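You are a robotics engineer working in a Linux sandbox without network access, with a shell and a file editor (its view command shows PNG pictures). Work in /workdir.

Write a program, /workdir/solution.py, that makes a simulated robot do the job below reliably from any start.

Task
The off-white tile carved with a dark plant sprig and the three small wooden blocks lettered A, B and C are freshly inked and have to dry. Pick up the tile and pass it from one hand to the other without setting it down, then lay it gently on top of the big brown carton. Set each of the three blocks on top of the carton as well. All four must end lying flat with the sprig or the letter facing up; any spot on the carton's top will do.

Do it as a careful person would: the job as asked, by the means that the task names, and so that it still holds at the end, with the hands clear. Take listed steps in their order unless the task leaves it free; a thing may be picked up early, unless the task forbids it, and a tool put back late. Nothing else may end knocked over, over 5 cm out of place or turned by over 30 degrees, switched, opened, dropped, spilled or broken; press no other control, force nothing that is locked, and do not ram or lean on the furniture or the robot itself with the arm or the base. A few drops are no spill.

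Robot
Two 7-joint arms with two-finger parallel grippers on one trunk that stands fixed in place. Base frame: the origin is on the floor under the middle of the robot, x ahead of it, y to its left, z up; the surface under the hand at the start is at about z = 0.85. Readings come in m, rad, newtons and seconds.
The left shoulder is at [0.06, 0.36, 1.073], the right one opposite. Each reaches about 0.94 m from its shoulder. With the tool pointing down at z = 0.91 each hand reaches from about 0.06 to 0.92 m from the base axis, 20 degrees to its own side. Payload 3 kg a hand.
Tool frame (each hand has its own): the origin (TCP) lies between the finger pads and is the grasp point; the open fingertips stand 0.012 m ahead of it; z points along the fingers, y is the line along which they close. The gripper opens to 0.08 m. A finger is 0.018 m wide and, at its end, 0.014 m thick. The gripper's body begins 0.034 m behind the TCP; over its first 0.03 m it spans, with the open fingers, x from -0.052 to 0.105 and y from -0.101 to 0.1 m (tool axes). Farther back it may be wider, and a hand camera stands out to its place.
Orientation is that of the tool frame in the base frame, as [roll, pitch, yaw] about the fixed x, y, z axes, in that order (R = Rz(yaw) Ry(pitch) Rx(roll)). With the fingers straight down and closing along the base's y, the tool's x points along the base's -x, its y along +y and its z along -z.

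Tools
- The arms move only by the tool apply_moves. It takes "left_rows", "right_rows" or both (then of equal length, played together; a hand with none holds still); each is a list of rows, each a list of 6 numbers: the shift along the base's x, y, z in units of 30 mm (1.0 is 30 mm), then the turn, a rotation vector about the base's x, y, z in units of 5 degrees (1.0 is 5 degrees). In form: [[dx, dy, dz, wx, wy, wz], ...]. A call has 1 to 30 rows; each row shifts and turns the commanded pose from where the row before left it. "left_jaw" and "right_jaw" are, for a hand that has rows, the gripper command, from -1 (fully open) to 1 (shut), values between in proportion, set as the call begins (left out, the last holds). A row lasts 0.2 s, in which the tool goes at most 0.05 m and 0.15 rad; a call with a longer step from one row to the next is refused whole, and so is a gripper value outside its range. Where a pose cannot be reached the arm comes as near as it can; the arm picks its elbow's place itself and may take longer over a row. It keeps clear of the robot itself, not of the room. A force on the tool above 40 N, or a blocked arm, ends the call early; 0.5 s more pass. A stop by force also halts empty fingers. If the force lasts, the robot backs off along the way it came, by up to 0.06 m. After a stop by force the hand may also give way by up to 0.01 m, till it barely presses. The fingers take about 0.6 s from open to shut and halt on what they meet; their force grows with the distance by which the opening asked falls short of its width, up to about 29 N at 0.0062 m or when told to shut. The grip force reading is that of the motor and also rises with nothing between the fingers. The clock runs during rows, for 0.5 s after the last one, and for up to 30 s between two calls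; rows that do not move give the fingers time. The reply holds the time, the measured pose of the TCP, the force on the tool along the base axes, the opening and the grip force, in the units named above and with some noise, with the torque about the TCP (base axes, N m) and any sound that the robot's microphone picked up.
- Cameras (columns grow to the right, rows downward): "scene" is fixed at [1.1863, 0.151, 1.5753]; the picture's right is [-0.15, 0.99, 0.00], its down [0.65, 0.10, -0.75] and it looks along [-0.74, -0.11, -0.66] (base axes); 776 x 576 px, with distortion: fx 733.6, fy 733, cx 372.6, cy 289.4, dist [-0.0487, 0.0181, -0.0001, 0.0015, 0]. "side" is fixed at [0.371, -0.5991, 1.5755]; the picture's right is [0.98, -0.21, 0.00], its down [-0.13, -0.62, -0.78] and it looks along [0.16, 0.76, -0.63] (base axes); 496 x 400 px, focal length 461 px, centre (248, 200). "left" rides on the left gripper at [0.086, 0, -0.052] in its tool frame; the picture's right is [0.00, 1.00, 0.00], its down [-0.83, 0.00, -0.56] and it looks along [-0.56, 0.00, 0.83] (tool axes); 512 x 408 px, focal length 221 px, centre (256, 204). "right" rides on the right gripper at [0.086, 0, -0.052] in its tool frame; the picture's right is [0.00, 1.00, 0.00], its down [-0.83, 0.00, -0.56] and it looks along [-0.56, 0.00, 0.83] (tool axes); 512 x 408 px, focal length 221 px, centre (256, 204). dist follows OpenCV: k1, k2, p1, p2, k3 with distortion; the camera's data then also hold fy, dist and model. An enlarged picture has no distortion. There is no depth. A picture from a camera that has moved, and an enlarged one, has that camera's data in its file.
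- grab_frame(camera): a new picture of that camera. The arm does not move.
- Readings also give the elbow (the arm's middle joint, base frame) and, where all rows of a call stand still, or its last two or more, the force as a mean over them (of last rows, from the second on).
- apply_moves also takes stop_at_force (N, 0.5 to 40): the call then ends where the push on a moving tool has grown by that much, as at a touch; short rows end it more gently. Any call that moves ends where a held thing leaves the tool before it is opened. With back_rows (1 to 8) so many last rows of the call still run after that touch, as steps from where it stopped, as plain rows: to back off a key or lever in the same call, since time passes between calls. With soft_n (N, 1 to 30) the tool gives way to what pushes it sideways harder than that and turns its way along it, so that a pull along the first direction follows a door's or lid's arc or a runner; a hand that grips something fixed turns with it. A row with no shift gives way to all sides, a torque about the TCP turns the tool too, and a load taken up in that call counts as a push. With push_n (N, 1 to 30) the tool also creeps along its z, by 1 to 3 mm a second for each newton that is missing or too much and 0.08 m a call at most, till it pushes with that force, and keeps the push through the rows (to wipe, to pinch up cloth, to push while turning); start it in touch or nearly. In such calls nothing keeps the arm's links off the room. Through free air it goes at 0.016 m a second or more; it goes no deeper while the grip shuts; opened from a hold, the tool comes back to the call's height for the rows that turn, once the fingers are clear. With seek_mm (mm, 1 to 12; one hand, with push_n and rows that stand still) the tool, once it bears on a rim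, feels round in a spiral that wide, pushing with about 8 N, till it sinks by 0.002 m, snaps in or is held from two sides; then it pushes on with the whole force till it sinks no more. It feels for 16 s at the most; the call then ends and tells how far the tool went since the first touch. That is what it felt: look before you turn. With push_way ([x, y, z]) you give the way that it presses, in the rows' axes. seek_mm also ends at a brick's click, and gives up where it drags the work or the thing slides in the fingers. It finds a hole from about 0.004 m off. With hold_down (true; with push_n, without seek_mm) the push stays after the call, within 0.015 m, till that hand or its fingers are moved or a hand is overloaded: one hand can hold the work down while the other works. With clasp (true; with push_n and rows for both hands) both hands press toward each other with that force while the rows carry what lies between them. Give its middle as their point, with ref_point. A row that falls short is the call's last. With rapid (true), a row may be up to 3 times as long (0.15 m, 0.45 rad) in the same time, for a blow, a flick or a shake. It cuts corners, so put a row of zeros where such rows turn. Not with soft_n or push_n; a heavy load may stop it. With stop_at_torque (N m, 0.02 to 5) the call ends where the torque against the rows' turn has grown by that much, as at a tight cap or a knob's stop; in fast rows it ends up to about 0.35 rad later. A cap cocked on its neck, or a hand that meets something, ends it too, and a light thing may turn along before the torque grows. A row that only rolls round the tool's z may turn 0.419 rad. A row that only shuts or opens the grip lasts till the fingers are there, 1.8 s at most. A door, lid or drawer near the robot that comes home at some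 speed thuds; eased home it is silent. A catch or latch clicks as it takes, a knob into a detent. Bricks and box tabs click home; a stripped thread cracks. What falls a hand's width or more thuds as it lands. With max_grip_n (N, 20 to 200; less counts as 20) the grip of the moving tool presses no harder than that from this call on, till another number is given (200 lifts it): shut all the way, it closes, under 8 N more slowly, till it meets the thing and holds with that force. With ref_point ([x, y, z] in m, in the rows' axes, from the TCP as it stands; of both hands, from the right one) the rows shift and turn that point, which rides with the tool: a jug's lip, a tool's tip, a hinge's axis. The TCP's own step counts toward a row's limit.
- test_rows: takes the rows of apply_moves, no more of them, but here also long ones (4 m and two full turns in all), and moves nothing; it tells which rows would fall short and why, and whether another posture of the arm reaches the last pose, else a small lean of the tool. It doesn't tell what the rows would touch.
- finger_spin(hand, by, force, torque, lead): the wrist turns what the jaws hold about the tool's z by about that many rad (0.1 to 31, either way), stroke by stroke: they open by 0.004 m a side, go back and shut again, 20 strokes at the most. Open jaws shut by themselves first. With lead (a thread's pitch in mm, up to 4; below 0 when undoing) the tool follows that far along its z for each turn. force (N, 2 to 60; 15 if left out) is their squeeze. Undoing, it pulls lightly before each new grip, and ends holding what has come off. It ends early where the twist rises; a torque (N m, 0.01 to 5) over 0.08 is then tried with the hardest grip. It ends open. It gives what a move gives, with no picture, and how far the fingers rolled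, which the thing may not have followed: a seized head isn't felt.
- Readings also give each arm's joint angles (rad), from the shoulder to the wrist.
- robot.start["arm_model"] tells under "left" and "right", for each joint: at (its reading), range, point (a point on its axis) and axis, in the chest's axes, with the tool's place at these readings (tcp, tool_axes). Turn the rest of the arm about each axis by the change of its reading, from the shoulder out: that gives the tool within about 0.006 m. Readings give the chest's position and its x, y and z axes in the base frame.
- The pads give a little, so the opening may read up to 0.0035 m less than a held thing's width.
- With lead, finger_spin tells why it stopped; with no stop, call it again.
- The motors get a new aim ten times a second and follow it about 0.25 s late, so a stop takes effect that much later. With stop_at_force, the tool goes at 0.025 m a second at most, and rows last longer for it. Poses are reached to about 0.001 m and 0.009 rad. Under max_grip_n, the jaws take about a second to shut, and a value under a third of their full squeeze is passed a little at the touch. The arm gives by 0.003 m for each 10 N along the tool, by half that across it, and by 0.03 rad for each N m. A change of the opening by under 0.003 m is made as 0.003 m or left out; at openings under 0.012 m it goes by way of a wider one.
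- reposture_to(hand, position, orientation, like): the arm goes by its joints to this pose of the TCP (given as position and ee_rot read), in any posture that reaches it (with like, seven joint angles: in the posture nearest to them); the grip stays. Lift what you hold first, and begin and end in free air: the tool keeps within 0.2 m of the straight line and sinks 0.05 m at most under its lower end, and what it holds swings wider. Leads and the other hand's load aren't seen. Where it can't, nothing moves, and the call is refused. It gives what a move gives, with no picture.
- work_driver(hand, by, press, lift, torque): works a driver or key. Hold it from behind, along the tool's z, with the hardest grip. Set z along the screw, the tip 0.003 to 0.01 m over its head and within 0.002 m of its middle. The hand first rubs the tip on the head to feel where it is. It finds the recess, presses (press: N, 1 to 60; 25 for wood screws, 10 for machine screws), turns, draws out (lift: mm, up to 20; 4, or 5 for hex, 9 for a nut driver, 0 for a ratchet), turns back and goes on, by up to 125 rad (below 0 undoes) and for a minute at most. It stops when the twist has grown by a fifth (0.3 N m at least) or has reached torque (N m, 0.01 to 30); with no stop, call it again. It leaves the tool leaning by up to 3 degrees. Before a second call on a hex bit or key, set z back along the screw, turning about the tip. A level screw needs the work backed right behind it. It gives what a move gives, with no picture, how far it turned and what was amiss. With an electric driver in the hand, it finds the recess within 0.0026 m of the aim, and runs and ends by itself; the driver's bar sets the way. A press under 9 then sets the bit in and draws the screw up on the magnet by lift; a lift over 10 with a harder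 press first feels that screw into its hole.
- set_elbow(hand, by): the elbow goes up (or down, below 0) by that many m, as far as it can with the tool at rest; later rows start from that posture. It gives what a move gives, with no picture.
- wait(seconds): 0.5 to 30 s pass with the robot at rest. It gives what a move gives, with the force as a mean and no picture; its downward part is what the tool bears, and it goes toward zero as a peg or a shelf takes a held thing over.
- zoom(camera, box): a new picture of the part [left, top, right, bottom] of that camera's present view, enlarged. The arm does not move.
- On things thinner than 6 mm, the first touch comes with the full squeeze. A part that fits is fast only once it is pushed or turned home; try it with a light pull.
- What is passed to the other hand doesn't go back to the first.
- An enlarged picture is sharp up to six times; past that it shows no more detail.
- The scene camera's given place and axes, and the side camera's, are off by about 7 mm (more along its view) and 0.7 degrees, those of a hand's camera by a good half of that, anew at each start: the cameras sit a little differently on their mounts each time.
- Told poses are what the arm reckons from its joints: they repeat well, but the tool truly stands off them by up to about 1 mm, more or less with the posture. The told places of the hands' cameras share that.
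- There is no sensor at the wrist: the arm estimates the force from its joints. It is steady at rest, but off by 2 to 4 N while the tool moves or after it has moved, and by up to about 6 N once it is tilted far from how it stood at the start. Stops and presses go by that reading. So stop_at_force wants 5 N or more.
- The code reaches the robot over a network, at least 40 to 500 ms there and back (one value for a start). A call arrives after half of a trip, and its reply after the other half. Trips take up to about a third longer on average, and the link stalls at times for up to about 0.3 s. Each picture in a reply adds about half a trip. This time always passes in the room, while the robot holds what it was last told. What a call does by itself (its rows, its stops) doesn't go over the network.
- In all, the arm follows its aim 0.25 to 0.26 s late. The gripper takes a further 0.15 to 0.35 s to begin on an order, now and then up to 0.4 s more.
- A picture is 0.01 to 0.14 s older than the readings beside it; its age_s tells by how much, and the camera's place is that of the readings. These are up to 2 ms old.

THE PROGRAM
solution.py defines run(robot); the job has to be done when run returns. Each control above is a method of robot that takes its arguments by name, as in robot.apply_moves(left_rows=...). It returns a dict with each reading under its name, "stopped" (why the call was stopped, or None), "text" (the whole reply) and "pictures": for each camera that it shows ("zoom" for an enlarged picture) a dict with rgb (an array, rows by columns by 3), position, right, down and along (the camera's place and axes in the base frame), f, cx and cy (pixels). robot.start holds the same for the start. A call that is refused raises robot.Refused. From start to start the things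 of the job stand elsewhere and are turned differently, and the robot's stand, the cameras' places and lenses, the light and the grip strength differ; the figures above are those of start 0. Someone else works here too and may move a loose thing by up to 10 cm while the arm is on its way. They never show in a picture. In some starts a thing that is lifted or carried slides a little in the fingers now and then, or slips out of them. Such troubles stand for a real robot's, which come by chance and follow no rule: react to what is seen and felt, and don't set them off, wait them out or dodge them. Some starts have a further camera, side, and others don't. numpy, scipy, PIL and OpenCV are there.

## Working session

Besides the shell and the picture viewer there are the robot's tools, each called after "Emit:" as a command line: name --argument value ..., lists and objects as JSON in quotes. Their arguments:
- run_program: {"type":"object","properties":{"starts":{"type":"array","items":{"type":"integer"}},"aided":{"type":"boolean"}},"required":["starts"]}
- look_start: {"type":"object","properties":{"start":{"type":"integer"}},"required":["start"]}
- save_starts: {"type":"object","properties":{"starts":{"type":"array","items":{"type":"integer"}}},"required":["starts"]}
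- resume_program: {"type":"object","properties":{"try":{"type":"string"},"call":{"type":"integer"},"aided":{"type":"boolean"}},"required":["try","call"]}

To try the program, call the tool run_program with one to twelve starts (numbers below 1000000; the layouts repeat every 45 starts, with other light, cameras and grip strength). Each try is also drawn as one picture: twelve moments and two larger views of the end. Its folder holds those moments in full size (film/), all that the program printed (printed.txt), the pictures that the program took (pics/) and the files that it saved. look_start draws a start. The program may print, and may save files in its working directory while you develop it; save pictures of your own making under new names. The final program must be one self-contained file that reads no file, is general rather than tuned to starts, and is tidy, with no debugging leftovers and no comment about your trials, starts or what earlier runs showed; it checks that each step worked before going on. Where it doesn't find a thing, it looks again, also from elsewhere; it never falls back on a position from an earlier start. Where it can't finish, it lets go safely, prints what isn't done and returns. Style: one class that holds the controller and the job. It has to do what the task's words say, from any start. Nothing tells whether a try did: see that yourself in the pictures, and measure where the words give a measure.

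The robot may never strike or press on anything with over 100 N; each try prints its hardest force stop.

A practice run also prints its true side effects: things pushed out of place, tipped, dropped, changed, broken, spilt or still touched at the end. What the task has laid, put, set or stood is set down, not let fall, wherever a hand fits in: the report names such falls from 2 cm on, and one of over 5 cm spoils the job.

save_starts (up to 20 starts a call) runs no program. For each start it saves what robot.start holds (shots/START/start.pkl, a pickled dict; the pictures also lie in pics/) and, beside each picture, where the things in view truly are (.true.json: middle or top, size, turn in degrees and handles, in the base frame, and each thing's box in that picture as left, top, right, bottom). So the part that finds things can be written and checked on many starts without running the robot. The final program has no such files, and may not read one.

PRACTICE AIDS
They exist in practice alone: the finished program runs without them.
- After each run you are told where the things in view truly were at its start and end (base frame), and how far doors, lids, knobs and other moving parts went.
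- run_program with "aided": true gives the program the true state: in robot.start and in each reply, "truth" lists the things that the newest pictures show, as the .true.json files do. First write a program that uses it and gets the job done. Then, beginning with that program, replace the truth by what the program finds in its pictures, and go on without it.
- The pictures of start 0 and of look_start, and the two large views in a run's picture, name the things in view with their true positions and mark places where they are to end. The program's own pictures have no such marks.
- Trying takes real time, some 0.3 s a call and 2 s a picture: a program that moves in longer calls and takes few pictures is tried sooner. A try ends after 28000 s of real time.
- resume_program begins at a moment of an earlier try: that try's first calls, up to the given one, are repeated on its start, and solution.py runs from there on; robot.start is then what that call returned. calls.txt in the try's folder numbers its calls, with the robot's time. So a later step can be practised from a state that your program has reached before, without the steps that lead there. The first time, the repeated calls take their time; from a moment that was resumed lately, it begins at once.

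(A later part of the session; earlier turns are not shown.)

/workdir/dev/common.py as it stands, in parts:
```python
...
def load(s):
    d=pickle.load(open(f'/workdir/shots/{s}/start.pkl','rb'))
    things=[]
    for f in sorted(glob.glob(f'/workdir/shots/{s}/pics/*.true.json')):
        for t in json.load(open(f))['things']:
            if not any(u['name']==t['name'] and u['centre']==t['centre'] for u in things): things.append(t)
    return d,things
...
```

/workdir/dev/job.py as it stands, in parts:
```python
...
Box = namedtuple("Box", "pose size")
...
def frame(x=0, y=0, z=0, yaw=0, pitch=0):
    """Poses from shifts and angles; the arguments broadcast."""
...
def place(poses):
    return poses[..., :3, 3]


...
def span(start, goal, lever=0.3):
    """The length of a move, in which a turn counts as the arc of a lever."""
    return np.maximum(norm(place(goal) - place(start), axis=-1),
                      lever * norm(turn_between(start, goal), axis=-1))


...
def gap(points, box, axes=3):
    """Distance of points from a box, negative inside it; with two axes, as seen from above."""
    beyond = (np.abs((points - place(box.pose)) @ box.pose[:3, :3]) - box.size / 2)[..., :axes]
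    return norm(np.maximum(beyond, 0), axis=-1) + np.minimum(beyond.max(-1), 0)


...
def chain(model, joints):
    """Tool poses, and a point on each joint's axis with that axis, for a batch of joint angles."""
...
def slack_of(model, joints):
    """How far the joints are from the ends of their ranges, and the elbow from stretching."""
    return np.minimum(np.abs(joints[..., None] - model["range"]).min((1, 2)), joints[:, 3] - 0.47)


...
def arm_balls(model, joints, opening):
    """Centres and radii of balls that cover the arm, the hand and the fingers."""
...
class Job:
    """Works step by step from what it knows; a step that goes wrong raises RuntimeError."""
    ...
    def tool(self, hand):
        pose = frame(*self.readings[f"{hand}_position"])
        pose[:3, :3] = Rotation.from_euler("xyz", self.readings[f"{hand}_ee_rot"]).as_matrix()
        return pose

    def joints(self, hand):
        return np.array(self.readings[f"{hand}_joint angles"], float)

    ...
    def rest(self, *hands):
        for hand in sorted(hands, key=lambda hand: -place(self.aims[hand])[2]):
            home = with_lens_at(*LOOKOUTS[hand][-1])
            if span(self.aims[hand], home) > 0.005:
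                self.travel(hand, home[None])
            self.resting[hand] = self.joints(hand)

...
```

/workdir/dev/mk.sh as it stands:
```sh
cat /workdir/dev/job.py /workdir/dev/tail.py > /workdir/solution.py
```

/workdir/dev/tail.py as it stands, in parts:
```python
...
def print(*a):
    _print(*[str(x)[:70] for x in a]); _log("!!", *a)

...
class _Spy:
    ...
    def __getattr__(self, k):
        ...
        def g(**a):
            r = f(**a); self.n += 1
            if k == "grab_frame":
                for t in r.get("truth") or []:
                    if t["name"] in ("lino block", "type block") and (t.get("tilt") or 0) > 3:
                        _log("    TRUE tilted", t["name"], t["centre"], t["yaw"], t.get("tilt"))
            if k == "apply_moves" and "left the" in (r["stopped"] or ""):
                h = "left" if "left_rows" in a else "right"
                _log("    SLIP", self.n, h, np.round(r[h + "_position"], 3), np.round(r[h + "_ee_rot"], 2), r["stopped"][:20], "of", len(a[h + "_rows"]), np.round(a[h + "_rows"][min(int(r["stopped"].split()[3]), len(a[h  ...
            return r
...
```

```bash
cd /workdir; for s in 136 157; do echo == $s; grep -v "notice\|carton (" runs/019_start$s/debug.txt | cut -c1-170 | head -60; done
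```

```text
== 136
[0] survey []
  (call 14)
[23] pick_tile []
[23] push_tile []
[23] push []
    right {'stop_at_force': 10} open=None -> w=0.0750 at [0.3902 0.2843 0.874 ] F=[ 0.1 -0.4 -0.5] stop=stopped in row 5 (right hand): the force on the tool changed by as
!! Trouble: the right hand didn't arrive: stopped in row 5 (right hand): the force on the tool changed by as much as was asked; the commanded pose now lies on the row's l
[43] survey []
  (call 31)
[59] pick_tile []
[59] push_tile []
[59] push []
    left {'stop_at_force': 10} open=None -> w=0.0750 at [0.3358 0.0382 0.8635] F=[2.2 0.1 1.2] stop=
  (call 39)
[90] pick_tile []
    right {'stop_at_force': 10} open=None -> w=0.0440 at [0.2708 0.0149 0.8574] F=[-0.8  1.5  0.8] stop=
    right {} open=0 -> w=0.0118 at [0.2708 0.0149 0.8572] F=[-0.7  1.7  0.8] stop=
  (call 47)
[110] hand_over []
[114] locate ['left', 'tile']
    left {'stop_at_force': 10} open=None -> w=0.0440 at [ 0.4362 -0.0121  1.1204] F=[ 0.9  1.1 -1.9] stop=
    left {} open=0 -> w=0.0118 at [ 0.4363 -0.0121  1.1203] F=[ 1.2  1.  -1.9] stop=
    right {} open=0.044 -> w=0.0438 at [ 0.3797 -0.0397  1.1198] F=[-0.4  2.8  0.3] stop=
  (call 56)
[131] lay_tile []
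    left {'stop_at_force': 6} open=None -> w=0.0118 at [ 0.6982 -0.0207  1.0564] F=[1.6 2.  0.2] stop=stopped in row 9 (left hand): the force on the tool changed by as mu
    left {} open=0.044 -> w=0.0438 at [ 0.6985 -0.0208  1.0553] F=[ 2.3  2.  -0.5] stop=
  (call 66)
[153] push_tile_in []
[153] push []
    right {'stop_at_force': 10} open=None -> w=0.0438 at [ 0.7087 -0.0641  1.0641] F=[-0.8  0.7 -1.7] stop=
  (call 73)
[174] move_block []
    right {'stop_at_force': 10} open=None -> w=0.0718 at [ 0.5041 -0.0205  0.867 ] F=[ 0.   1.6 -1.6] stop=
    right {} open=0 -> w=0.0496 at [ 0.5041 -0.0206  0.8671] F=[ 0.1  1.7 -1.5] stop=
[188] set_block ['right']
    right {'stop_at_force': 6} open=None -> w=0.0496 at [ 0.7751 -0.2412  1.0673] F=[-2.5  3.   0.3] stop=stopped in row 14 (right hand): the force on the tool changed by
    right {} open=0.0716 -> w=0.0716 at [ 0.7762 -0.2411  1.0663] F=[-1.   2.6 -1.3] stop=
  (call 86)
[203] move_block []
    right {'stop_at_force': 10} open=None -> w=0.0556 at [0.4849 0.0888 0.8671] F=[-0.9  2.1 -1.5] stop=
    right {} open=0 -> w=0.0336 at [0.485  0.0888 0.8673] F=[-0.9  2.  -1.4] stop=
[219] set_block ['right']
    right {'stop_at_force': 6} open=None -> w=0.0336 at [ 0.7127 -0.2372  1.0673] F=[ 0.2  0.3 -0.8] stop=stopped in row 14 (right hand): the force on the tool changed by
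    right {} open=0.0556 -> w=0.0556 at [ 0.7127 -0.2372  1.0673] F=[-0.3  0.3 -1.7] stop=
[235] examine ['C']
  (call 105)
[247] move_block []
    right {'stop_at_force': 10} open=None -> w=0.0716 at [0.5964 0.0121 0.8671] F=[ 0.8  2.1 -1.1] stop=
    right {} open=0 -> w=0.0496 at [0.5965 0.012  0.867 ] F=[ 0.8  2.1 -1.2] stop=
[264] set_block ['right']
    right {'stop_at_force': 6} open=None -> w=0.0496 at [ 0.8405 -0.1543  1.0669] F=[1.3 0.9 0.6] stop=stopped in row 14 (right hand): the force on the tool changed by as
    right {} open=0.0716 -> w=0.0716 at [ 0.8407 -0.1544  1.066 ] F=[ 0.4  1.2 -0.3] stop=
  (call 118)
[280] inspect []
!! All four lie on the carton.
== 157
[0] survey []
  (call 14)
[23] pick_tile []
[23] push_tile []
[23] push []
    right {'stop_at_force': 10} open=None -> w=0.0750 at [0.3207 0.1748 0.8666] F=[ 0.2  2.5 -1.2] stop=
    right {'stop_at_force': 10} open=None -> w=0.0750 at [0.3205 0.1739 0.8645] F=[-0.1  1.4  0. ] stop=
  (call 23)
[53] pick_tile []
!! Trouble: the right hand didn't arrive: out of reach
[59] survey []
  (call 36)
[76] pick_tile []
!! Trouble: the right hand didn't arrive: out of reach
[85] survey []
  (call 48)
[101] pick_tile []
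    right {'stop_at_force': 10} open=None -> w=0.0440 at [0.2644 0.1286 0.8567] F=[ 1.2 -0.7  0.7] stop=
    right {} open=0 -> w=0.0115 at [0.2644 0.1286 0.8566] F=[ 1.2 -0.6  0.8] stop=
  (call 54)
[120] hand_over []
[123] locate ['left', 'tile']
    left {'stop_at_force': 10} open=None -> w=0.0440 at [0.4361 0.1383 1.049 ] F=[-0.6 -2.7 -0.1] stop=
    left {} open=0 -> w=0.0118 at [0.4363 0.1384 1.0495] F=[-0.3 -2.8  1.7] stop=
    right {} open=0.044 -> w=0.0437 at [0.3802 0.0989 1.0505] F=[2.8 0.1 0.6] stop=
  (call 63)
[140] lay_tile []
[151] locate ['right', 'tile']
    left {'stop_at_force': 6} open=None -> w=0.0118 at [0.7869 0.0459 1.056 ] F=[-0.5 -1.   0.9] stop=stopped in row 9 (left hand): the force on the tool changed by as mu
    left {} open=0.044 -> w=0.0437 at [0.7869 0.0459 1.0559] F=[-0.7 -1.2  0.2] stop=
  (call 76)
[168] push_tile_in []
[168] push []
    left {'stop_at_force': 10} open=None -> w=0.0437 at [ 0.7766 -0.0056  1.0664] F=[ 0.9 -1.4  0.3] stop=
  (call 83)
[189] move_block []
    right {'stop_at_force': 10} open=None -> w=0.0557 at [0.4499 0.1082 0.8666] F=[-1.5 -1.   0.9] stop=
    right {} open=0 -> w=0.0336 at [0.45   0.1081 0.8668] F=[-1.6 -1.   1.2] stop=
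[207] set_block ['right']
    right {'stop_at_force': 6} open=None -> w=0.0336 at [ 0.7397 -0.2053  1.0662] F=[ 1.1  0.  -1.2] stop=stopped in row 15 (right hand): the force on the tool changed by
    right {} open=0.0556 -> w=0.0557 at [ 0.7396 -0.2052  1.0661] F=[ 1.4  0.3 -1.4] stop=
  (call 97)
[224] move_block []
    right {'stop_at_force': 10} open=None -> w=0.0717 at [0.5512 0.2558 0.8674] F=[-0.2  1.  -0.7] stop=
    right {} open=0 -> w=0.0496 at [0.5512 0.2558 0.8677] F=[-0.1  1.2 -0.9] stop=
[239] set_block ['right']
    right {'stop_at_force': 6} open=None -> w=0.0496 at [ 0.8337 -0.1911  1.0671] F=[0.5 0.  1. ] stop=stopped in row 13 (right hand): the force on the tool changed by as
    right {} open=0.0716 -> w=0.0717 at [ 0.8337 -0.1911  1.067 ] F=[ 0.6 -0.2  0. ] stop=
[255] examine ['C']
  (call 116)
[267] move_block []
    left {'stop_at_force': 10} open=None -> w=0.0717 at [0.6198 0.3153 0.867 ] F=[ 0.9 -1.3  0. ] stop=
    left {} open=0 -> w=0.0496 at [0.6197 0.3152 0.8671] F=[ 0.7 -1.4  0.1] stop=
[285] set_block ['left']
    left {'stop_at_force': 6} open=None -> w=0.0496 at [0.4166 0.068  0.867 ] F=[ 0.4 -0.5  0.6] stop=stopped in row 13 (left hand): the force on the tool changed by as m
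    left {} open=0.0716 -> w=0.0717 at [0.4165 0.068  0.867 ] F=[ 0.2 -0.7  0.3] stop=
  (call 130)
[299] move_block []
    right {'stop_at_force': 10} open=None -> w=0.0557 at [0.4218 0.0712 0.8682] F=[0.1 1.5 0.8] stop=
    right {} open=0 -> w=0.0336 at [0.4218 0.0712 0.8683] F=[0.2 1.4 0.8] stop=
```

```bash
cd /workdir; tail -32 runs/019_start107/debug.txt | cut -c1-200; ls runs/019_start107
```

```text
    carton (0.7081,-0.2982,0.9500,-39.1)
    carton (0.7083,-0.2984,0.9500,-39.3)
    notice tile (0.6908,-0.1653,1.0960,26.1) d=2 L=0.94
    left {'stop_at_force': 6} open=None -> w=0.0118 at [ 0.6665 -0.1225  1.0558] F=[ 3.  -1.2  2.4] stop=stopped in row 10 (left hand): the force on the tool changed by as muc
    left {} open=0.044 -> w=0.0437 at [ 0.6664 -0.1224  1.0553] F=[ 1.5 -2.   0.3] stop=
    notice tile (0.6902,-0.1669,1.0560,25.9) d=0 L=0.93
  (call 46)
[91] push_tile_in []
[91] push []
    notice tile (0.6902,-0.1691,1.0560,26.4) d=2 L=0.94; A unseen; B (0.7696,0.2188,0.8615,104.7) d=0 L=0.96; C (0.7090,0.1502,0.8615,-44.6) d=0 L=0.97
    right {'stop_at_force': 10} open=None -> w=0.0437 at [ 0.6941 -0.1762  1.0648] F=[ 0.7  2.6 -2.4] stop=
    notice tile (0.7257,-0.2403,1.0560,27.8) d=2 L=0.94
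  (call 53)
[111] move_block []
    notice C (0.7102,0.1510,0.8615,-41.8) d=3 L=0.97; A unseen; B unseen
    left {'stop_at_force': 10} open=None -> w=0.0559 at [0.707  0.1471 0.8665] F=[0.2 0.6 2.2] stop=
    left {} open=0 -> w=0.0338 at [0.707  0.1471 0.8663] F=[0.2 0.6 2.3] stop=
[130] set_block ['left']
    left {'stop_at_force': 6} open=None -> w=0.0338 at [ 0.6046 -0.2952  1.066 ] F=[ 0.3 -0.9  1.1] stop=stopped in row 14 (left hand): the force on the tool changed by as muc
    left {} open=0.055799999999999995 -> w=0.0559 at [ 0.6045 -0.2952  1.066 ] F=[ 0.3 -0.7  0.1] stop=
    notice C (0.6091,-0.2979,1.0615,-120.2) d=1 L=0.97
  (call 67)
[144] move_block []
!! Trouble: no safe way for the left hand
[144] survey []
!! Trouble: no safe way for the left hand
[144] survey []
!! Trouble: no safe way for the left hand
[144] survey []
!! Trouble: no safe way for the left hand
!! Trouble: no safe way for the left hand
!! Not on the carton as asked: A, B
calls.txt
debug.txt
film
film.png
pics
printed.txt
solution.py
state_14.pkl
state_20.pkl
state_26.pkl
state_35.pkl
state_46.pkl
state_53.pkl
state_67.pkl
```

```bash
cd /workdir; sed -n 1,14p runs/019_start136/debug.txt | cut -c1-260; sed -n 14,50p runs/019_start157/calls.txt | cut -c1-200; ls dev/kin.py; grep -n "reposture" dev/*.py | head
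```

```text
[0] survey []
    carton (0.7779,-0.1647,0.9500,87.0); book (0.4042,-0.1829,0.8590,0.2); table (0.6237,0.0012,0.4250,0.2); tile (0.3618,0.2382,0.8560,-171.4); A (0.6000,0.0092,0.8615,-96.5); B (0.5073,-0.0206,0.8615,85.2); C (0.4878,0.0891,0.8615,70.5)
  (call 14)
[23] pick_tile []
[23] push_tile []
[23] push []
    notice tile (0.3586,0.2369,0.8560,-171.2) d=3 L=0.90; A unseen; B unseen; C unseen
    right {'stop_at_force': 10} open=None -> w=0.0750 at [0.3902 0.2843 0.874 ] F=[ 0.1 -0.4 -0.5] stop=stopped in row 5 (right hand): the force on the tool changed by as muc
!! Trouble: the right hand didn't arrive: stopped in row 5 (right hand): the force on the tool changed by as much as was asked; the commanded pose now lies on the row's line, as far along as the tool got
[43] survey []
    carton (0.7786,-0.1643,0.9500,86.8); book (0.3976,-0.1826,0.8590,1.0); table (0.6237,0.0012,0.4250,0.2); tile (0.4315,0.2302,0.8560,-175.6); A (0.5998,0.0090,0.8615,-96.2); B (0.5070,-0.0208,0.8615,85.5); C (0.4875,0.0889,0.8615,70.7)
  (call 31)
[59] pick_tile []
[59] push_tile []
14 23.6 s grab_frame
15 32.6 s apply_moves
16 37.8 s apply_moves
17 38.1 s grab_frame
18 40.2 s apply_moves
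19 47.0 s apply_moves
20 49.3 s apply_moves
21 50.5 s apply_moves
22 52.7 s apply_moves
23 52.9 s grab_frame
24 55.9 s apply_moves
25 58.8 s apply_moves
26 63.0 s apply_moves
27 65.0 s apply_moves
28 65.3 s grab_frame
29 67.4 s apply_moves
30 67.6 s grab_frame
31 70.6 s apply_moves
32 70.8 s grab_frame
33 72.9 s apply_moves
34 73.2 s grab_frame
35 75.7 s apply_moves
36 75.9 s grab_frame
37 84.8 s apply_moves
38 88.9 s apply_moves
39 90.7 s apply_moves
40 91.0 s grab_frame
41 93.0 s apply_moves
42 93.3 s grab_frame
43 96.4 s apply_moves
44 96.7 s grab_frame
45 98.6 s apply_moves
46 98.8 s grab_frame
47 101.2 s apply_moves
48 101.5 s grab_frame
49 111.2 s apply_moves
50 112.4 s apply_moves
dev/kin.py
```

```bash
cd /workdir; python - <<'E'
s=open('dev/tail.py').read()
s=s.replace("""            r = f(**a); self.n += 1
""","""            r = f(**a); self.n += 1
            keep = {x: r[x] for x in r if x.endswith(("angles", "position", "ee_rot", "width")) or x in ("time", "stopped")}
            with open("moves.pkl", "ab") as out:
                _pickle.dump((self.n, k, a, keep, r["text"] if k != "grab_frame" else ""), out)
""")
open('dev/tail.py','w').write(s)
E
sh dev/mk.sh; cat dev/kin.py | head -60; cat dev/common.py
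```

```text
import numpy as np
from scipy.spatial.transform import Rotation as Rot
from common import *
def rod(a,t):
    K=np.array([[0,-a[2],a[1]],[a[2],0,-a[0]],[-a[1],a[0],0]]); return np.eye(3)+np.sin(t)*K+(1-np.cos(t))*K@K
class Arm:
    def __init__(s,m,chest):
        s.q0=np.array(m['at']); s.rng=np.array(m['range']); s.pt=np.array(m['point'])+chest; s.ax=np.array(m['axis']); s.ax/=np.linalg.norm(s.ax,axis=1)[:,None]
        s.tcp=np.array(m['tcp'])+chest; s.R=Rot.from_matrix(np.array(m['tool_axes']).T).as_matrix()
    def fk(s,q):
        R=np.eye(3); t=np.zeros(3); P=[];A=[]
        for i in range(7):
            P.append(R@s.pt[i]+t); A.append(R@s.ax[i])
            r=rod(s.ax[i],q[i]-s.q0[i]); t=t+R@(s.pt[i]-r@s.pt[i]); R=R@r
        return R@s.tcp+t,R@s.R,np.array(P),np.array(A)
    def ik(s,p,R,q,it=100):
        q=q.copy()
        for k in range(it):
            x,Rx,P,A=s.fk(q); e=np.r_[p-x,0.3*Rot.from_matrix(R@Rx.T).as_rotvec()]
            if np.linalg.norm(e)<2e-4: return q
            J=np.vstack([np.cross(A,x-P).T,0.3*A.T])
            dq=J.T@np.linalg.solve(J@J.T+1e-4*np.eye(6),e); dq*=min(1,0.4/np.abs(dq).max())
            q=np.clip(q+dq,s.rng[:,0],s.rng[:,1])
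        return None
def side(yaw,pitch,flip):
    z=np.array([np.cos(yaw)*np.cos(pitch),np.sin(yaw)*np.cos(pitch),-np.sin(pitch)]); x=flip*np.array([-np.sin(yaw),np.cos(yaw),0]); return np.stack([x,np.cross(z,x),z],1)
d,T=load(0); ch=np.array(d['chest position'])
arms={h:Arm(d['arm_model'][h],ch) for h in ['left','right']}
def sols(h,p,R,n=60,seed=0):
    a=arms[h]; rg=np.random.default_rng(seed); out=[]
    for i in range(n):
        q=a.ik(np.array(p),R,rg.uniform(a.rng[:,0],a.rng[:,1])*0.7+0.3*a.q0,60)
        if q is not None:
            m=np.minimum(q-a.rng[:,0],a.rng[:,1]-q).min(); P=a.fk(q)[2]
            out.append((m,q,P[3],P[4]))
    return sorted(out,key=lambda o:-o[0])
if __name__=='__main__':
    np.set_printoptions(precision=2,suppress=True,linewidth=200)
    for h in ['left','right']:
        for y in [0.0,0.12,0.25]:
            for flip in [1,-1]:
                S=[o for o in sols(h,[0.277,y,0.856],side(0,0,flip)) if o[2][2]>1.0]
                print(h,y,flip,len(S))
                for o in S[:3]: print('    ',round(o[0],2),o[1],'elb',o[2],'wr',o[3])
import pickle,json,glob,numpy as np,cv2
def load(s):
    d=pickle.load(open(f'/workdir/shots/{s}/start.pkl','rb'))
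    things=[]
    for f in sorted(glob.glob(f'/workdir/shots/{s}/pics/*.true.json')):
        for t in json.load(open(f))['things']:
            if not any(u['name']==t['name'] and u['centre']==t['centre'] for u in things): things.append(t)
    return d,things
def project(p,P):
    P=np.asarray(P,float); d=P-p['position']
    x=d@p['right']; y=d@p['down']; z=d@p['along']
    z=np.maximum(z,1e-6); x=x/z; y=y/z
    if 'dist' in p and p['dist'] is not None:
        k1,k2,p1,p2,k3=p['dist']; r=x*x+y*y; g=1+k1*r+k2*r*r+k3*r**3
        x,y=x*g+2*p1*x*y+p2*(r+2*x*x), y*g+p1*(r+2*y*y)+2*p2*x*y
    return np.stack([p['cx']+p['f']*x,p['cy']+p.get('fy',p['f'])*y],-1)
def ortho(p,z,x0,x1,y0,y1,res):
    X,Y=np.meshgrid(np.arange(x1,x0,-res),np.arange(y1,y0,-res),indexing='ij')
    uv=project(p,np.stack([X,Y,np.full_like(X,z)],-1)).astype(np.float32)
    return cv2.remap(p['rgb'],uv[...,0],uv[...,1],cv2.INTER_LINEAR)
def grid(im,x0,x1,y0,y1,res,step=0.1):
    im=im.copy()
    for x in np.arange(np.ceil(x0/step)*step,x1,step):
        r=int(round((x1-x)/res)); im[r:r+1,::3]=(0,255,255); cv2.putText(im,f'{x:.1f}',(2,r-2),0,0.4,(255,255,0),1)
    for y in np.arange(np.ceil(y0/step)*step,y1,step):
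        c=int(round((y1-y)/res)); im[::3,c:c+1]=(0,255,255); cv2.putText(im,f'{y:.1f}',(c+2,12),0,0.4,(255,255,0),1)
    return im
def aligned(p,c,yaw,w,h,res):
    ex=np.array([np.cos(yaw),np.sin(yaw),0]); ey=np.array([-np.sin(yaw),np.cos(yaw),0])
    gx=(np.arange(w)-(w-1)/2)*res; gy=(np.arange(h)-(h-1)/2)*res
    uv=project(p,np.array(c)+gx[None,:,None]*ex-gy[:,None,None]*ey).astype(np.float32)
    return cv2.remap(p['rgb'],uv[...,0],uv[...,1],cv2.INTER_CUBIC)
```

Emit:
run_program --starts '[157,107]'

```text
start 157: the program ran to its end; ended at 351 s after 143 calls; force stops 0; side effects: none; picture: runs/020_start157/film.png
truly, at the start (base frame, m): lino block middle [0.366, 0.256, 0.856], turned 34.0 degrees; stock carton middle [0.831, -0.123, 0.95], turned -10.0 degrees; type block middle [0.448, 0.108, 0.862], turned 144.0 degrees; type block middle [0.62, 0.316, 0.862], turned -26.0 degrees; type block middle [0.55, 0.258, 0.862], turned -85.0 degrees; etching paper middle [0.61, -0.11, 0.85], its own corners [[0.535, -0.205, 0.85], [0.685, -0.205, 0.85], [0.685, -0.015, 0.85], [0.535, -0.015, 0.85]], 100% lying open; edition book middle [0.4, -0.13, 0.859], turned 0.0 degrees; etching paper middle [0.42, -0.11, 0.85], its own corners [[0.345, -0.205, 0.85], [0.495, -0.205, 0.85], [0.495, -0.015, 0.85], [0.345, -0.015, 0.85]], 100% lying open
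truly, at the end (base frame, m): lino block middle [0.824, -0.069, 1.056], turned 4.0 degrees; stock carton middle [0.831, -0.123, 0.95], turned -10.0 degrees; type block middle [0.74, -0.205, 1.062], turned 90.0 degrees; type block middle [0.888, -0.228, 1.062], turned 60.0 degrees; type block middle [0.834, -0.187, 1.062], turned -120.0 degrees
truly, parts that move: paper table etching paper drawer slides from 0 (shut) to 381 (open) mm: 0 at the start, 0 to 0 on the way, 0 at the end; paper table blotters drawer slides from 0 (shut) to 381 (open) mm: 0 at the start, 0 to 0 on the way, 0 at the end; paper table white mounts drawer slides from 0 (shut) to 381 (open) mm: 0 at the start, 0 to 0 on the way, 0 at the end; easel ledge slides from 0 (shut) to 400 (open) mm: -0 at the start, -0 to -0 on the way, -0 at the end; paper table cream mounts drawer slides from 0 (shut) to 381 (open) mm: 0 at the start, 0 to 0 on the way, 0 at the end
Trouble: the right hand didn't arrive: out of reach
All four lie on the carton.

start 107: the program ran to its end; ended at 395 s after 167 calls; force stops 0; side effects: none; picture: runs/020_start107/film.png
truly, at the start (base frame, m): lino block middle [0.58, 0.177, 0.856], turned -47.0 degrees; stock carton middle [0.706, -0.298, 0.95], turned 141.0 degrees; type block middle [0.706, -0.039, 0.862], turned -168.0 degrees; type block middle [0.77, 0.219, 0.862], turned 105.0 degrees; type block middle [0.711, 0.151, 0.862], turned -41.0 degrees; etching paper middle [0.601, -0.191, 0.85], its own corners [[0.481, -0.205, 0.85], [0.587, -0.311, 0.85], [0.721, -0.176, 0.85], [0.615, -0.07, 0.85]], 100% lying open; etching paper middle [0.467, -0.056, 0.85], its own corners [[0.347, -0.071, 0.85], [0.453, -0.177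, 0.85], [0.587, -0.042, 0.85], [0.481, 0.064, 0.85]], 100% lying open; edition book middle [0.438, -0.056, 0.859], turned -45.0 degrees
truly, at the end (base frame, m): lino block middle [0.727, -0.238, 1.056], turned 28.0 degrees; stock carton middle [0.706, -0.298, 0.95], turned 141.0 degrees; type block middle [0.696, -0.249, 1.074], turned 170.0 degrees; type block middle [0.704, -0.373, 1.062], turned 31.0 degrees; type block middle [0.61, -0.297, 1.062], turned -120.0 degrees
truly, parts that move: paper table etching paper drawer slides from 0 (shut) to 381 (open) mm: 0 at the start, 0 to 0 on the way, 0 at the end; paper table blotters drawer slides from 0 (shut) to 381 (open) mm: 0 at the start, 0 to 0 on the way, 0 at the end; paper table white mounts drawer slides from 0 (shut) to 381 (open) mm: 0 at the start, 0 to 0 on the way, 0 at the end; easel ledge slides from 0 (shut) to 400 (open) mm: -0 at the start, -0 to -0 on the way, -0 at the end
Trouble: C slipped out of the left hand
Trouble: A slipped out of the right hand
tile doesn't lie with its print up
Trouble: no way to move A
tile doesn't lie with its print up
Trouble: no way to move A
Not on the carton as asked: tile, A
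```

```bash
cd /workdir; grep -n -A40 "SLIP" runs/020_start107/debug.txt | grep -v "stop_at_force\|carton (0.*)$" | cut -c1-330 | tail -42
```

```text
42-!! Trouble: C slipped out of the left hand
43-[134] survey []
45-  (call 74)
46-[148] move_block []
47-    notice C (0.6886,0.1417,0.8615,-22.9) d=1 L=0.97; A unseen; B (0.7701,0.2190,0.8615,105.0) d=2 L=0.96
49-    left {} open=0 -> w=0.0338 at [0.6871 0.1366 0.8687] F=[-0.8  0.7  1.1] stop=
50-[168] set_block ['left']
52-    left {} open=0.055799999999999995 -> w=0.0559 at [ 0.6059 -0.2954  1.0677] F=[-0.8 -0.7  0.7] stop=
53-    notice C (0.6101,-0.2982,1.0615,-120.3) d=1 L=0.97
54-  (call 88)
55-[185] move_block []
56-    notice A (0.7051,-0.0391,0.8615,-168.5) d=1 L=0.98; B unseen
59-    right {} open=0 -> w=0.0338 at [ 0.702  -0.0344  0.8675] F=[ 2.1  0.6 -1.9] stop=
60-[209] set_block ['right']
61:    SLIP 98 right [ 0.702 -0.321  1.115] [ 3.14 -0.52 -1.49] stopped in row 21 (r of 23 [ 0.05 -0.83 -0.04 -0.   -0.   -0.49]
62-!! Trouble: A slipped out of the right hand
63-[217] survey []
64-[230] examine ['tile']
65-!! tile doesn't lie with its print up
67-  (call 116)
68-[266] move_block []
69-    notice B (0.7692,0.2189,0.8615,104.6) d=0 L=0.96
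71-    left {} open=0 -> w=0.0334 at [0.769  0.219  0.8684] F=[-1.3 -0.4 -1.8] stop=
72-[285] set_block ['left']
74-    left {} open=0.0554 -> w=0.0555 at [0.6476 0.0143 0.8683] F=[ 1.2 -0.1  1.8] stop=
75-    notice B (0.6480,0.0145,0.8615,90.6) d=1 L=0.92
76-  (call 130)
77-[296] move_block []
78-    notice B (0.6496,0.0137,0.8615,90.5) d=2 L=0.98
80-    right {} open=0 -> w=0.0334 at [0.6493 0.0131 0.8682] F=[ 1.7  0.4 -0.4] stop=
81-[313] set_block ['right']
83-    right {} open=0.0554 -> w=0.0555 at [ 0.704  -0.374   1.0682] F=[ 1.   0.4 -1.9] stop=
84-    notice B unseen
85-[327] examine ['B']
86-  (call 149)
87-!! Trouble: no way to move A
88-[338] survey []
89-[354] examine ['tile']
90-!! tile doesn't lie with its print up
92-  (call 166)
93-!! Trouble: no way to move A
94-!! Not on the carton as asked: tile, A
```

View /workdir/runs/020_start107/film.png

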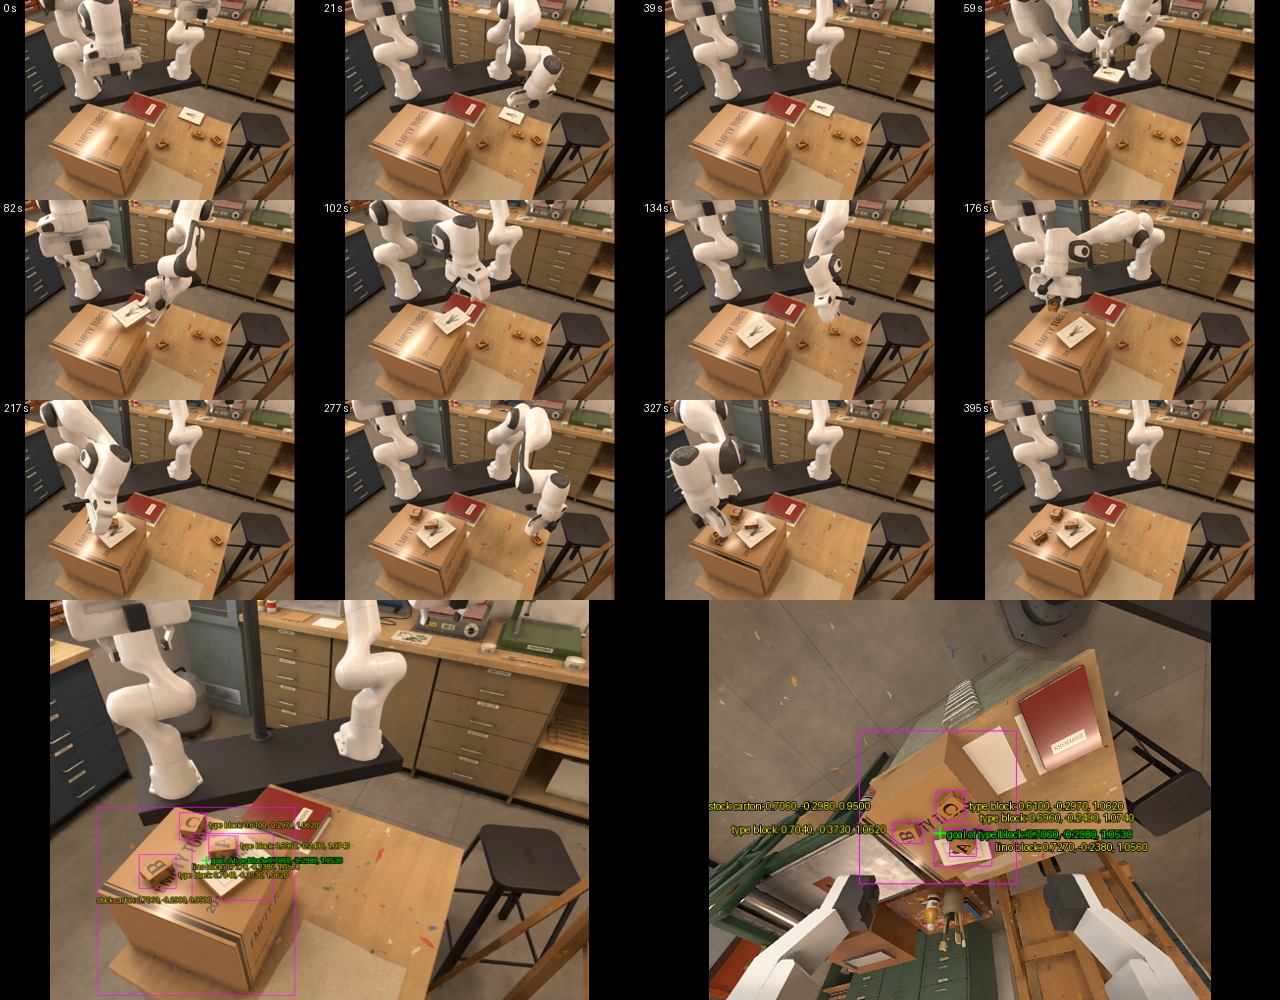

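```bash
cd /workdir/dev; cat > mv.py <<'E'
import pickle,sys,numpy as np,glob
from job import *
from common import load
np.set_printoptions(precision=2,suppress=True,linewidth=200)
def moves(run):
    out=[]
    with open(run+'/moves.pkl','rb') as f:
        while True:
            try: out.append(pickle.load(f))
            except EOFError: return out
def models(run):
    st=sorted(glob.glob(run+'/state_*.pkl'))[0]
    return pickle.load(open(st,'rb'))['models']
def pose(r,h):
    p=frame(*r[h+'_position']); p[:3,:3]=Rotation.from_euler('xyz',r[h+'_ee_rot']).as_matrix(); return p
def cases(run):
    M=moves(run); mod=models(run)
    for a,b in zip(M,M[1:]):
        if b[1]!='apply_moves' or b[3]['stopped']: continue
        h='left' if 'left_rows' in b[2] else 'right'
        yield b[0],h,mod[h],np.array(a[3][h+'_joint angles']),np.array(b[2][h+'_rows']),np.array(b[3][h+'_joint angles']),b[4],b[3]['time']-a[3]['time']
def predict(m,q,rows,solver=solve):
    q=q[None].copy(); a=chain(m,q)[0][0]; Q=[]
    for row in rows:
        a[:3,3]+=row[:3]*0.03; a[:3,:3]=Rotation.from_rotvec(row[3:]*np.radians(5)).as_matrix()@a[:3,:3]
        q,e=solver(m,q,a[None]); Q.append(q[0])
    return np.array(Q)
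if __name__=='__main__':
  for run in sys.argv[1:]:
    for n,h,m,q0,rows,q1,text,dt in cases(run):
        Q=predict(m,q0,rows); d=np.abs(Q[-1]-q1).max()
        if d>0.12 or 'short' in text or 'reach' in text: print(n,h,len(rows),f'{dt:.1f}s','from',q0,'\n   pred',Q[-1],'slack',slack_of(m,Q).min().round(2),'\n   real',q1)
E
python mv.py ../runs/020_start157 ../runs/020_start107; grep -n -B3 -A3 "Trouble" ../runs/020_start157/debug.txt | cut -c1-150
```

```text
10-    notice tile (0.3172,0.1262,0.8560,36.7) d=2 L=0.88
11-  (call 23)
12-[53] pick_tile []
13:!! Trouble: the right hand didn't arrive: out of reach
14-[59] survey []
15-    carton (0.8280,-0.1219,0.9500,-9.4); book (0.3970,-0.1335,0.8590,0.5); table (0.6198,0.0491,0.4250,0.2); tile (0.3132,0.1249,0.8560,35.9); A (0
16-  (call 36)Traceback (most recent call last):
  File "/workdir/dev/mv.py", line 30, in <module>
    for n,h,m,q0,rows,q1,text,dt in cases(run):
                                    ~~~~~^^^^^
  File "/workdir/dev/mv.py", line 21, in cases
    yield b[0],h,mod[h],np.array(a[3][h+'_joint angles']),np.array(b[2][h+'_rows']),np.array(b[3][h+'_joint angles']),b[4],b[3]['time']-a[3]['time']
                                 ~~~~^^^^^^^^^^^^^^^^^^^
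KeyError: 'right_joint angles'
```

```bash
cd /workdir/dev; python - <<'E'
s=open('mv.py').read()
s=s.replace("""    for a,b in zip(M,M[1:]):
        if b[1]""","""    M=[m for m in M if 'left_joint angles' in m[3]]
    for a,b in zip(M,M[1:]):
        if b[1]""")
open('mv.py','w').write(s)
E
python mv.py ../runs/020_start157 ../runs/020_start107
```

```text
24 right 18 2.7s from [ 0.76  0.34  0.38  1.99 -0.16  0.84 -0.02] 
   pred [ 1.47  0.79  0.22  1.91 -1.37  1.83  1.17] slack 0.91 
   real [ 1.11  0.25  0.28  2.07 -0.92  1.12  0.65]
25 right 5 3.0s from [ 1.11  0.25  0.28  2.07 -0.92  1.12  0.65] 
   pred [ 1.14  0.2   0.32  2.04 -0.86  1.21  0.62] slack 0.97 
   real [ 0.21  0.89  1.48  2.01 -1.47  1.77  0.84]
```

```bash
cd /workdir/dev; python - <<'E'
from mv import *
run='../runs/020_start157'
for n,h,m,q0,rows,q1,text,dt in cases(run):
    if n in (24,25): print(n,text[:600]); print(rows[:19] if n==24 else ''); 
    if n==24: print(predict(m,q0,rows))
d=[np.abs(predict(m,q0,rows)[-1]-q1).max() for r in (run,'../runs/020_start107') for n,h,m,q0,rows,q1,text,dt in cases(r)]
print(np.percentile(d,[50,90,99]))
E
```

```text
24 time: 56.1
left_position: [0.3557, 0.3801, 1.3336]
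left_ee_rot: [3.138, -0.174, -3.141]
left_ft_force: [1.4, -0.5, 0.6]
left_wrist_torque: [-0.09, 0.14, 0.06]
left_grip_width: 0.0801
left_gripper_force: 0.0
left_joint angles: [0.003, -0.592, -0.037, 1.922, -0.031, 1.986, -0.035]
left_elbow: [-0.048, 0.3628, 1.3808]
right_position: [0.2737, 0.1679, 0.9736]
right_ee_rot: [-2.409, 0.019, -1.847]
right_ft_force: [2.4, -0.4, 0.7]
right_wrist_torque: [0.04, 0.36, -0.13]
right_grip_width: 0.044
right_gripper_force: 0.1
right_joint angles: [1.108, 0.25, 0.284, 2.073, -0.923, 1.119, 0.648]
right_elbow:
[[-0.29 -0.1   0.17 -0.4  -1.44  0.06]
 [-0.29 -0.1   0.17 -0.4  -1.44  0.06]
 [-0.29 -0.1   0.17 -0.4  -1.44  0.06]
 [-0.29 -0.1   0.17 -0.4  -1.44  0.06]
 [-0.29 -0.1   0.17 -0.4  -1.44  0.06]
 [-0.29 -0.1   0.17 -0.4  -1.44  0.06]
 [-0.29 -0.1   0.17 -0.4  -1.44  0.06]
 [-0.29 -0.1   0.17 -0.4  -1.44  0.06]
 [-0.29 -0.1   0.17 -0.4  -1.44  0.06]
 [-0.29 -0.1   0.17 -0.4  -1.44  0.06]
 [-0.29 -0.1   0.17 -0.4  -1.44  0.06]
 [-0.29 -0.1   0.17 -0.4  -1.44  0.06]
 [ 0.    0.    0.    0.    0.    0.  ]
 [ 0.    0.   -1.25  0.    0.    0.  ]
 [ 0.    0.   -1.25  0.    0.    0.  ]
 [ 0.    0.   -1.25  0.    0.    0.  ]
 [ 0.    0.   -1.25  0.    0.    0.  ]
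 [ 0.    0.    0.    0.    0.    0.  ]]
[[ 0.84  0.3   0.34  2.02 -0.31  0.84  0.11]
 [ 0.9   0.27  0.31  2.05 -0.46  0.86  0.25]
 [ 0.97  0.26  0.29  2.06 -0.6   0.91  0.38]
 [ 1.03  0.25  0.27  2.07 -0.74  0.97  0.5 ]
 [ 1.09  0.25  0.27  2.07 -0.86  1.06  0.6 ]
 [ 1.14  0.25  0.27  2.07 -0.96  1.16  0.69]
 [ 1.2   0.27  0.27  2.07 -1.05  1.27  0.76]
 [ 1.25  0.29  0.28  2.07 -1.12  1.39  0.82]
 [ 1.3   0.32  0.28  2.06 -1.19  1.51  0.87]
 [ 1.35  0.36  0.27  2.05 -1.25  1.63  0.9 ]
 [ 1.4   0.4   0.27  2.05 -1.31  1.75  0.93]
 [ 1.45  0.44  0.26  2.04 -1.36  1.86  0.96]
 [ 1.45  0.44  0.26  2.04 -1.36  1.86  0.96]
 [ 1.45  0.52  0.25  2.02 -1.36  1.86  1.02]
 [ 1.46  0.61  0.24  1.99 -1.36  1.85  1.07]
 [ 1.46  0.69  0.23  1.95 -1.37  1.84  1.12]
 [ 1.47  0.79  0.22  1.91 -1.37  1.83  1.17]
 [ 1.47  0.79  0.22  1.91 -1.37  1.83  1.17]]
25 time: 59.1
left_position: [0.3558, 0.3803, 1.3336]
left_ee_rot: [3.138, -0.174, -3.141]
left_ft_force: [1.0, -2.3, 0.2]
left_wrist_torque: [0.1, 0.13, -0.01]
left_grip_width: 0.0801
left_gripper_force: 0.0
left_joint angles: [0.003, -0.592, -0.037, 1.922, -0.031, 1.986, -0.035]
left_elbow: [-0.048, 0.3628, 1.3808]
right_position: [0.2616, 0.171, 0.9875]
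right_ee_rot: [-2.409, 0.018, -1.846]
right_ft_force: [0.1, -1.5, 0.9]
right_wrist_torque: [0.01, 0.15, 0.06]
right_grip_width: 0.044
right_gripper_force: 0.1
right_joint angles: [0.215, 0.888, 1.482, 2.012, -1.47, 1.766, 0.838]
right_elbow: [0

[0.01 0.03 0.07]
```

```bash
cd /workdir/dev; python - <<'E'
from mv import *
run='../runs/020_start157'
for n,h,m,q0,rows,q1,text,dt in cases(run):
    if n in (24,25): print(n,text[640:1400])
import collections,re
c=collections.Counter()
for r in (run,'../runs/020_start107'):
    for m in moves(r):
        t=m[4].split('chest axes')[-1].split('\n',1)[-1]
        c[re.sub(r'[-0-9.]+','#',t)[:300]]+=1
for k,v in c.most_common(14): print(v,repr(k))
E
```

```text
24  of reach, approached as far as the arm can: row 6 (row 6: the arm would meet the other arm; short by 0.004 m and 0.052 rad)
right joints allow a turn about the tool's z of: [1.396, -4.363]
chest position: [0.0001, 0.0001, 1.073]
chest axes: [[1.0, 0.0, 0.0], [0.0, 1.0, 0.0], [0.0, 0.0, 1.0]]
25  reach, approached as far as the arm can: row 2 (row 2: the arm would meet the other arm; short by 0.006 m and 0.0 rad)
right joints allow a turn about the tool's z of: [1.222, -4.363]
chest position: [0.0001, 0.0002, 1.073]
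chest axes: [[1.0, 0.0, 0.0], [0.0, 1.0, -0.0001], [0.0, 0.0001, 1.0]]
216 ': [[#, #, #], [#, #, #], [#, #, #]]'
83 ''
5 "stopped in row # (left hand): the force on the tool changed by as much as was asked; the commanded pose now lies on the row's line, as far along as the tool got"
4 "stopped in row # (right hand): the force on the tool changed by as much as was asked; the commanded pose now lies on the row's line, as far along as the tool got"
1 'stopped in row # (left hand): the held thing left the tool; the commanded pose is now the measured one'
1 'stopped in row # (right hand): the held thing left the tool; the commanded pose is now the measured one'
```

```bash
cd /workdir/dev; python - <<'E'
from mv import *
run='../runs/020_start157'
mod=models(run)
ql=np.array([0.003, -0.592, -0.037, 1.922, -0.031, 1.986, -0.035])
cl,rl=arm_balls(mod['left'],ql[None],0.08)
print(chain(mod['left'],ql[None])[1][0])
for q in ([1.108,0.25,0.284,2.073,-0.923,1.119,0.648],[1.14,0.25,0.27,2.07,-0.96,1.16,0.69],[0.215, 0.888, 1.482, 2.012, -1.47, 1.766, 0.838]):
    c,r=arm_balls(mod['right'],np.array([q]),0.044)
    d=cdist(c[0],cl[0])-r[:,None]-rl
    i,j=np.unravel_index(d.argmin(),d.shape); print('arm',d.min().round(3),i,j,c[0,i],cl[0,j])
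    g=gap(c[0],Box(frame(0.06,0.36,0.93),np.array([0.15,0.15,0.4])))-r; print('ped',g.min().round(3),g.argmin(),c[0,g.argmin()])
    print(chain(mod['right'],np.array([q]))[1][0][[3,4,6]])
E
grep -l "meet\|keeps clear" ../runs/*/calls.txt | head; head -5 ../runs/020_start157/calls.txt
```

```text
[[ 0.06  0.36  1.07]
 [ 0.06  0.36  1.07]
 [-0.12  0.36  1.34]
 [-0.05  0.36  1.38]
 [ 0.31  0.38  1.55]
 [ 0.31  0.38  1.55]
 [ 0.37  0.38  1.43]]
arm 0.158 25 0 [0.12 0.21 1.15] [-0.07  0.36  1.27]
ped 0.027 25 [0.12 0.21 1.15]
[[ 0.11 -0.21  1.36]
 [ 0.16  0.12  1.16]
 [ 0.21  0.19  1.05]]
arm 0.152 25 0 [0.11 0.21 1.14] [-0.07  0.36  1.27]
ped 0.025 25 [0.11 0.21 1.14]
[[ 0.1  -0.21  1.36]
 [ 0.15  0.13  1.16]
 [ 0.2   0.19  1.05]]
arm 0.142 25 0 [0.11 0.21 1.16] [-0.07  0.36  1.27]
ped 0.029 25 [0.11 0.21 1.16]
[[ 0.29 -0.23  1.27]
 [ 0.16  0.14  1.18]
 [ 0.2   0.19  1.06]]
1 3.2 s apply_moves
2 5.0 s apply_moves
3 7.0 s apply_moves
4 7.2 s grab_frame
5 9.1 s apply_moves
```

```bash
cd /workdir/dev; cat > x3.py <<'E'


def run(robot):
    import pickle
    J = Job(robot); rng = np.random.default_rng(1); out = []
    J.keep_out = Box(frame(0.8, 0, 0.55), np.array([1.1, 1.4, 1.1]))
    hand = "left"; m = J.models[hand]
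    J.rest("right")
    tries = 0
    while len(out) < 26 and tries < 4000:
        tries += 1
        q0 = J.joints(hand)
        q1 = np.clip(J.resting[hand] + rng.normal(0, 1, 7) * [0.7, 0.4, 0.7, 0.5, 1.0, 0.6, 1.2], m["range"][:, 0] + 0.2, m["range"][:, 1] - 0.2)
        Q = q0 + np.linspace(0, 1, 30)[:, None] * (q1 - q0)
        T = chain(m, Q)[0]; P = place(T)
        c, r = arm_balls(m, Q, 0.08)
        if (c[..., 2].min() < 1.15) or c[..., 1].min() < 0.0 or c[:, 9:, 0].min() < 0.15 or c[..., 1].max() > 0.7: continue
        d = P[-1] - P[0]; s = ((P - P[0]) @ d / (d @ d)).clip(0, 1)
        off = norm(P - P[0] - s[:, None] * d, axis=1).max(); sink = min(P[0, 2], P[-1, 2]) - P[:, 2].min()
        if len(out) % 2 and not (0.13 < off or 0.03 < sink): continue
        t0 = J.readings["time"]
        try:
            J.readings = robot.reposture_to(hand=hand, position=P[-1].tolist(), orientation=Rotation.from_matrix(T[-1, :3, :3]).as_euler("xyz").tolist(), like=q1.tolist())
            res = f"ok dt={J.readings['time'] - t0:.1f} qerr={np.abs(J.joints(hand) - q1).max():.2f} perr={span(J.tool(hand), T[-1]):.4f} " + J.readings["text"].split("chest axes")[-1][55:200].strip() + str(J.readings["stopped"])
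        except robot.Refused as e:
            res = "REF " + str(e)[:150]
        out.append(res)
        print(f"off={off:.2f} sink={sink:.3f} dq={np.abs(q1 - q0).max():.2f} L={norm(np.diff(P, axis=0), axis=1).sum():.2f}", res)
E
cat job.py x3.py > ../solution.py
```

```text
(no output)
```

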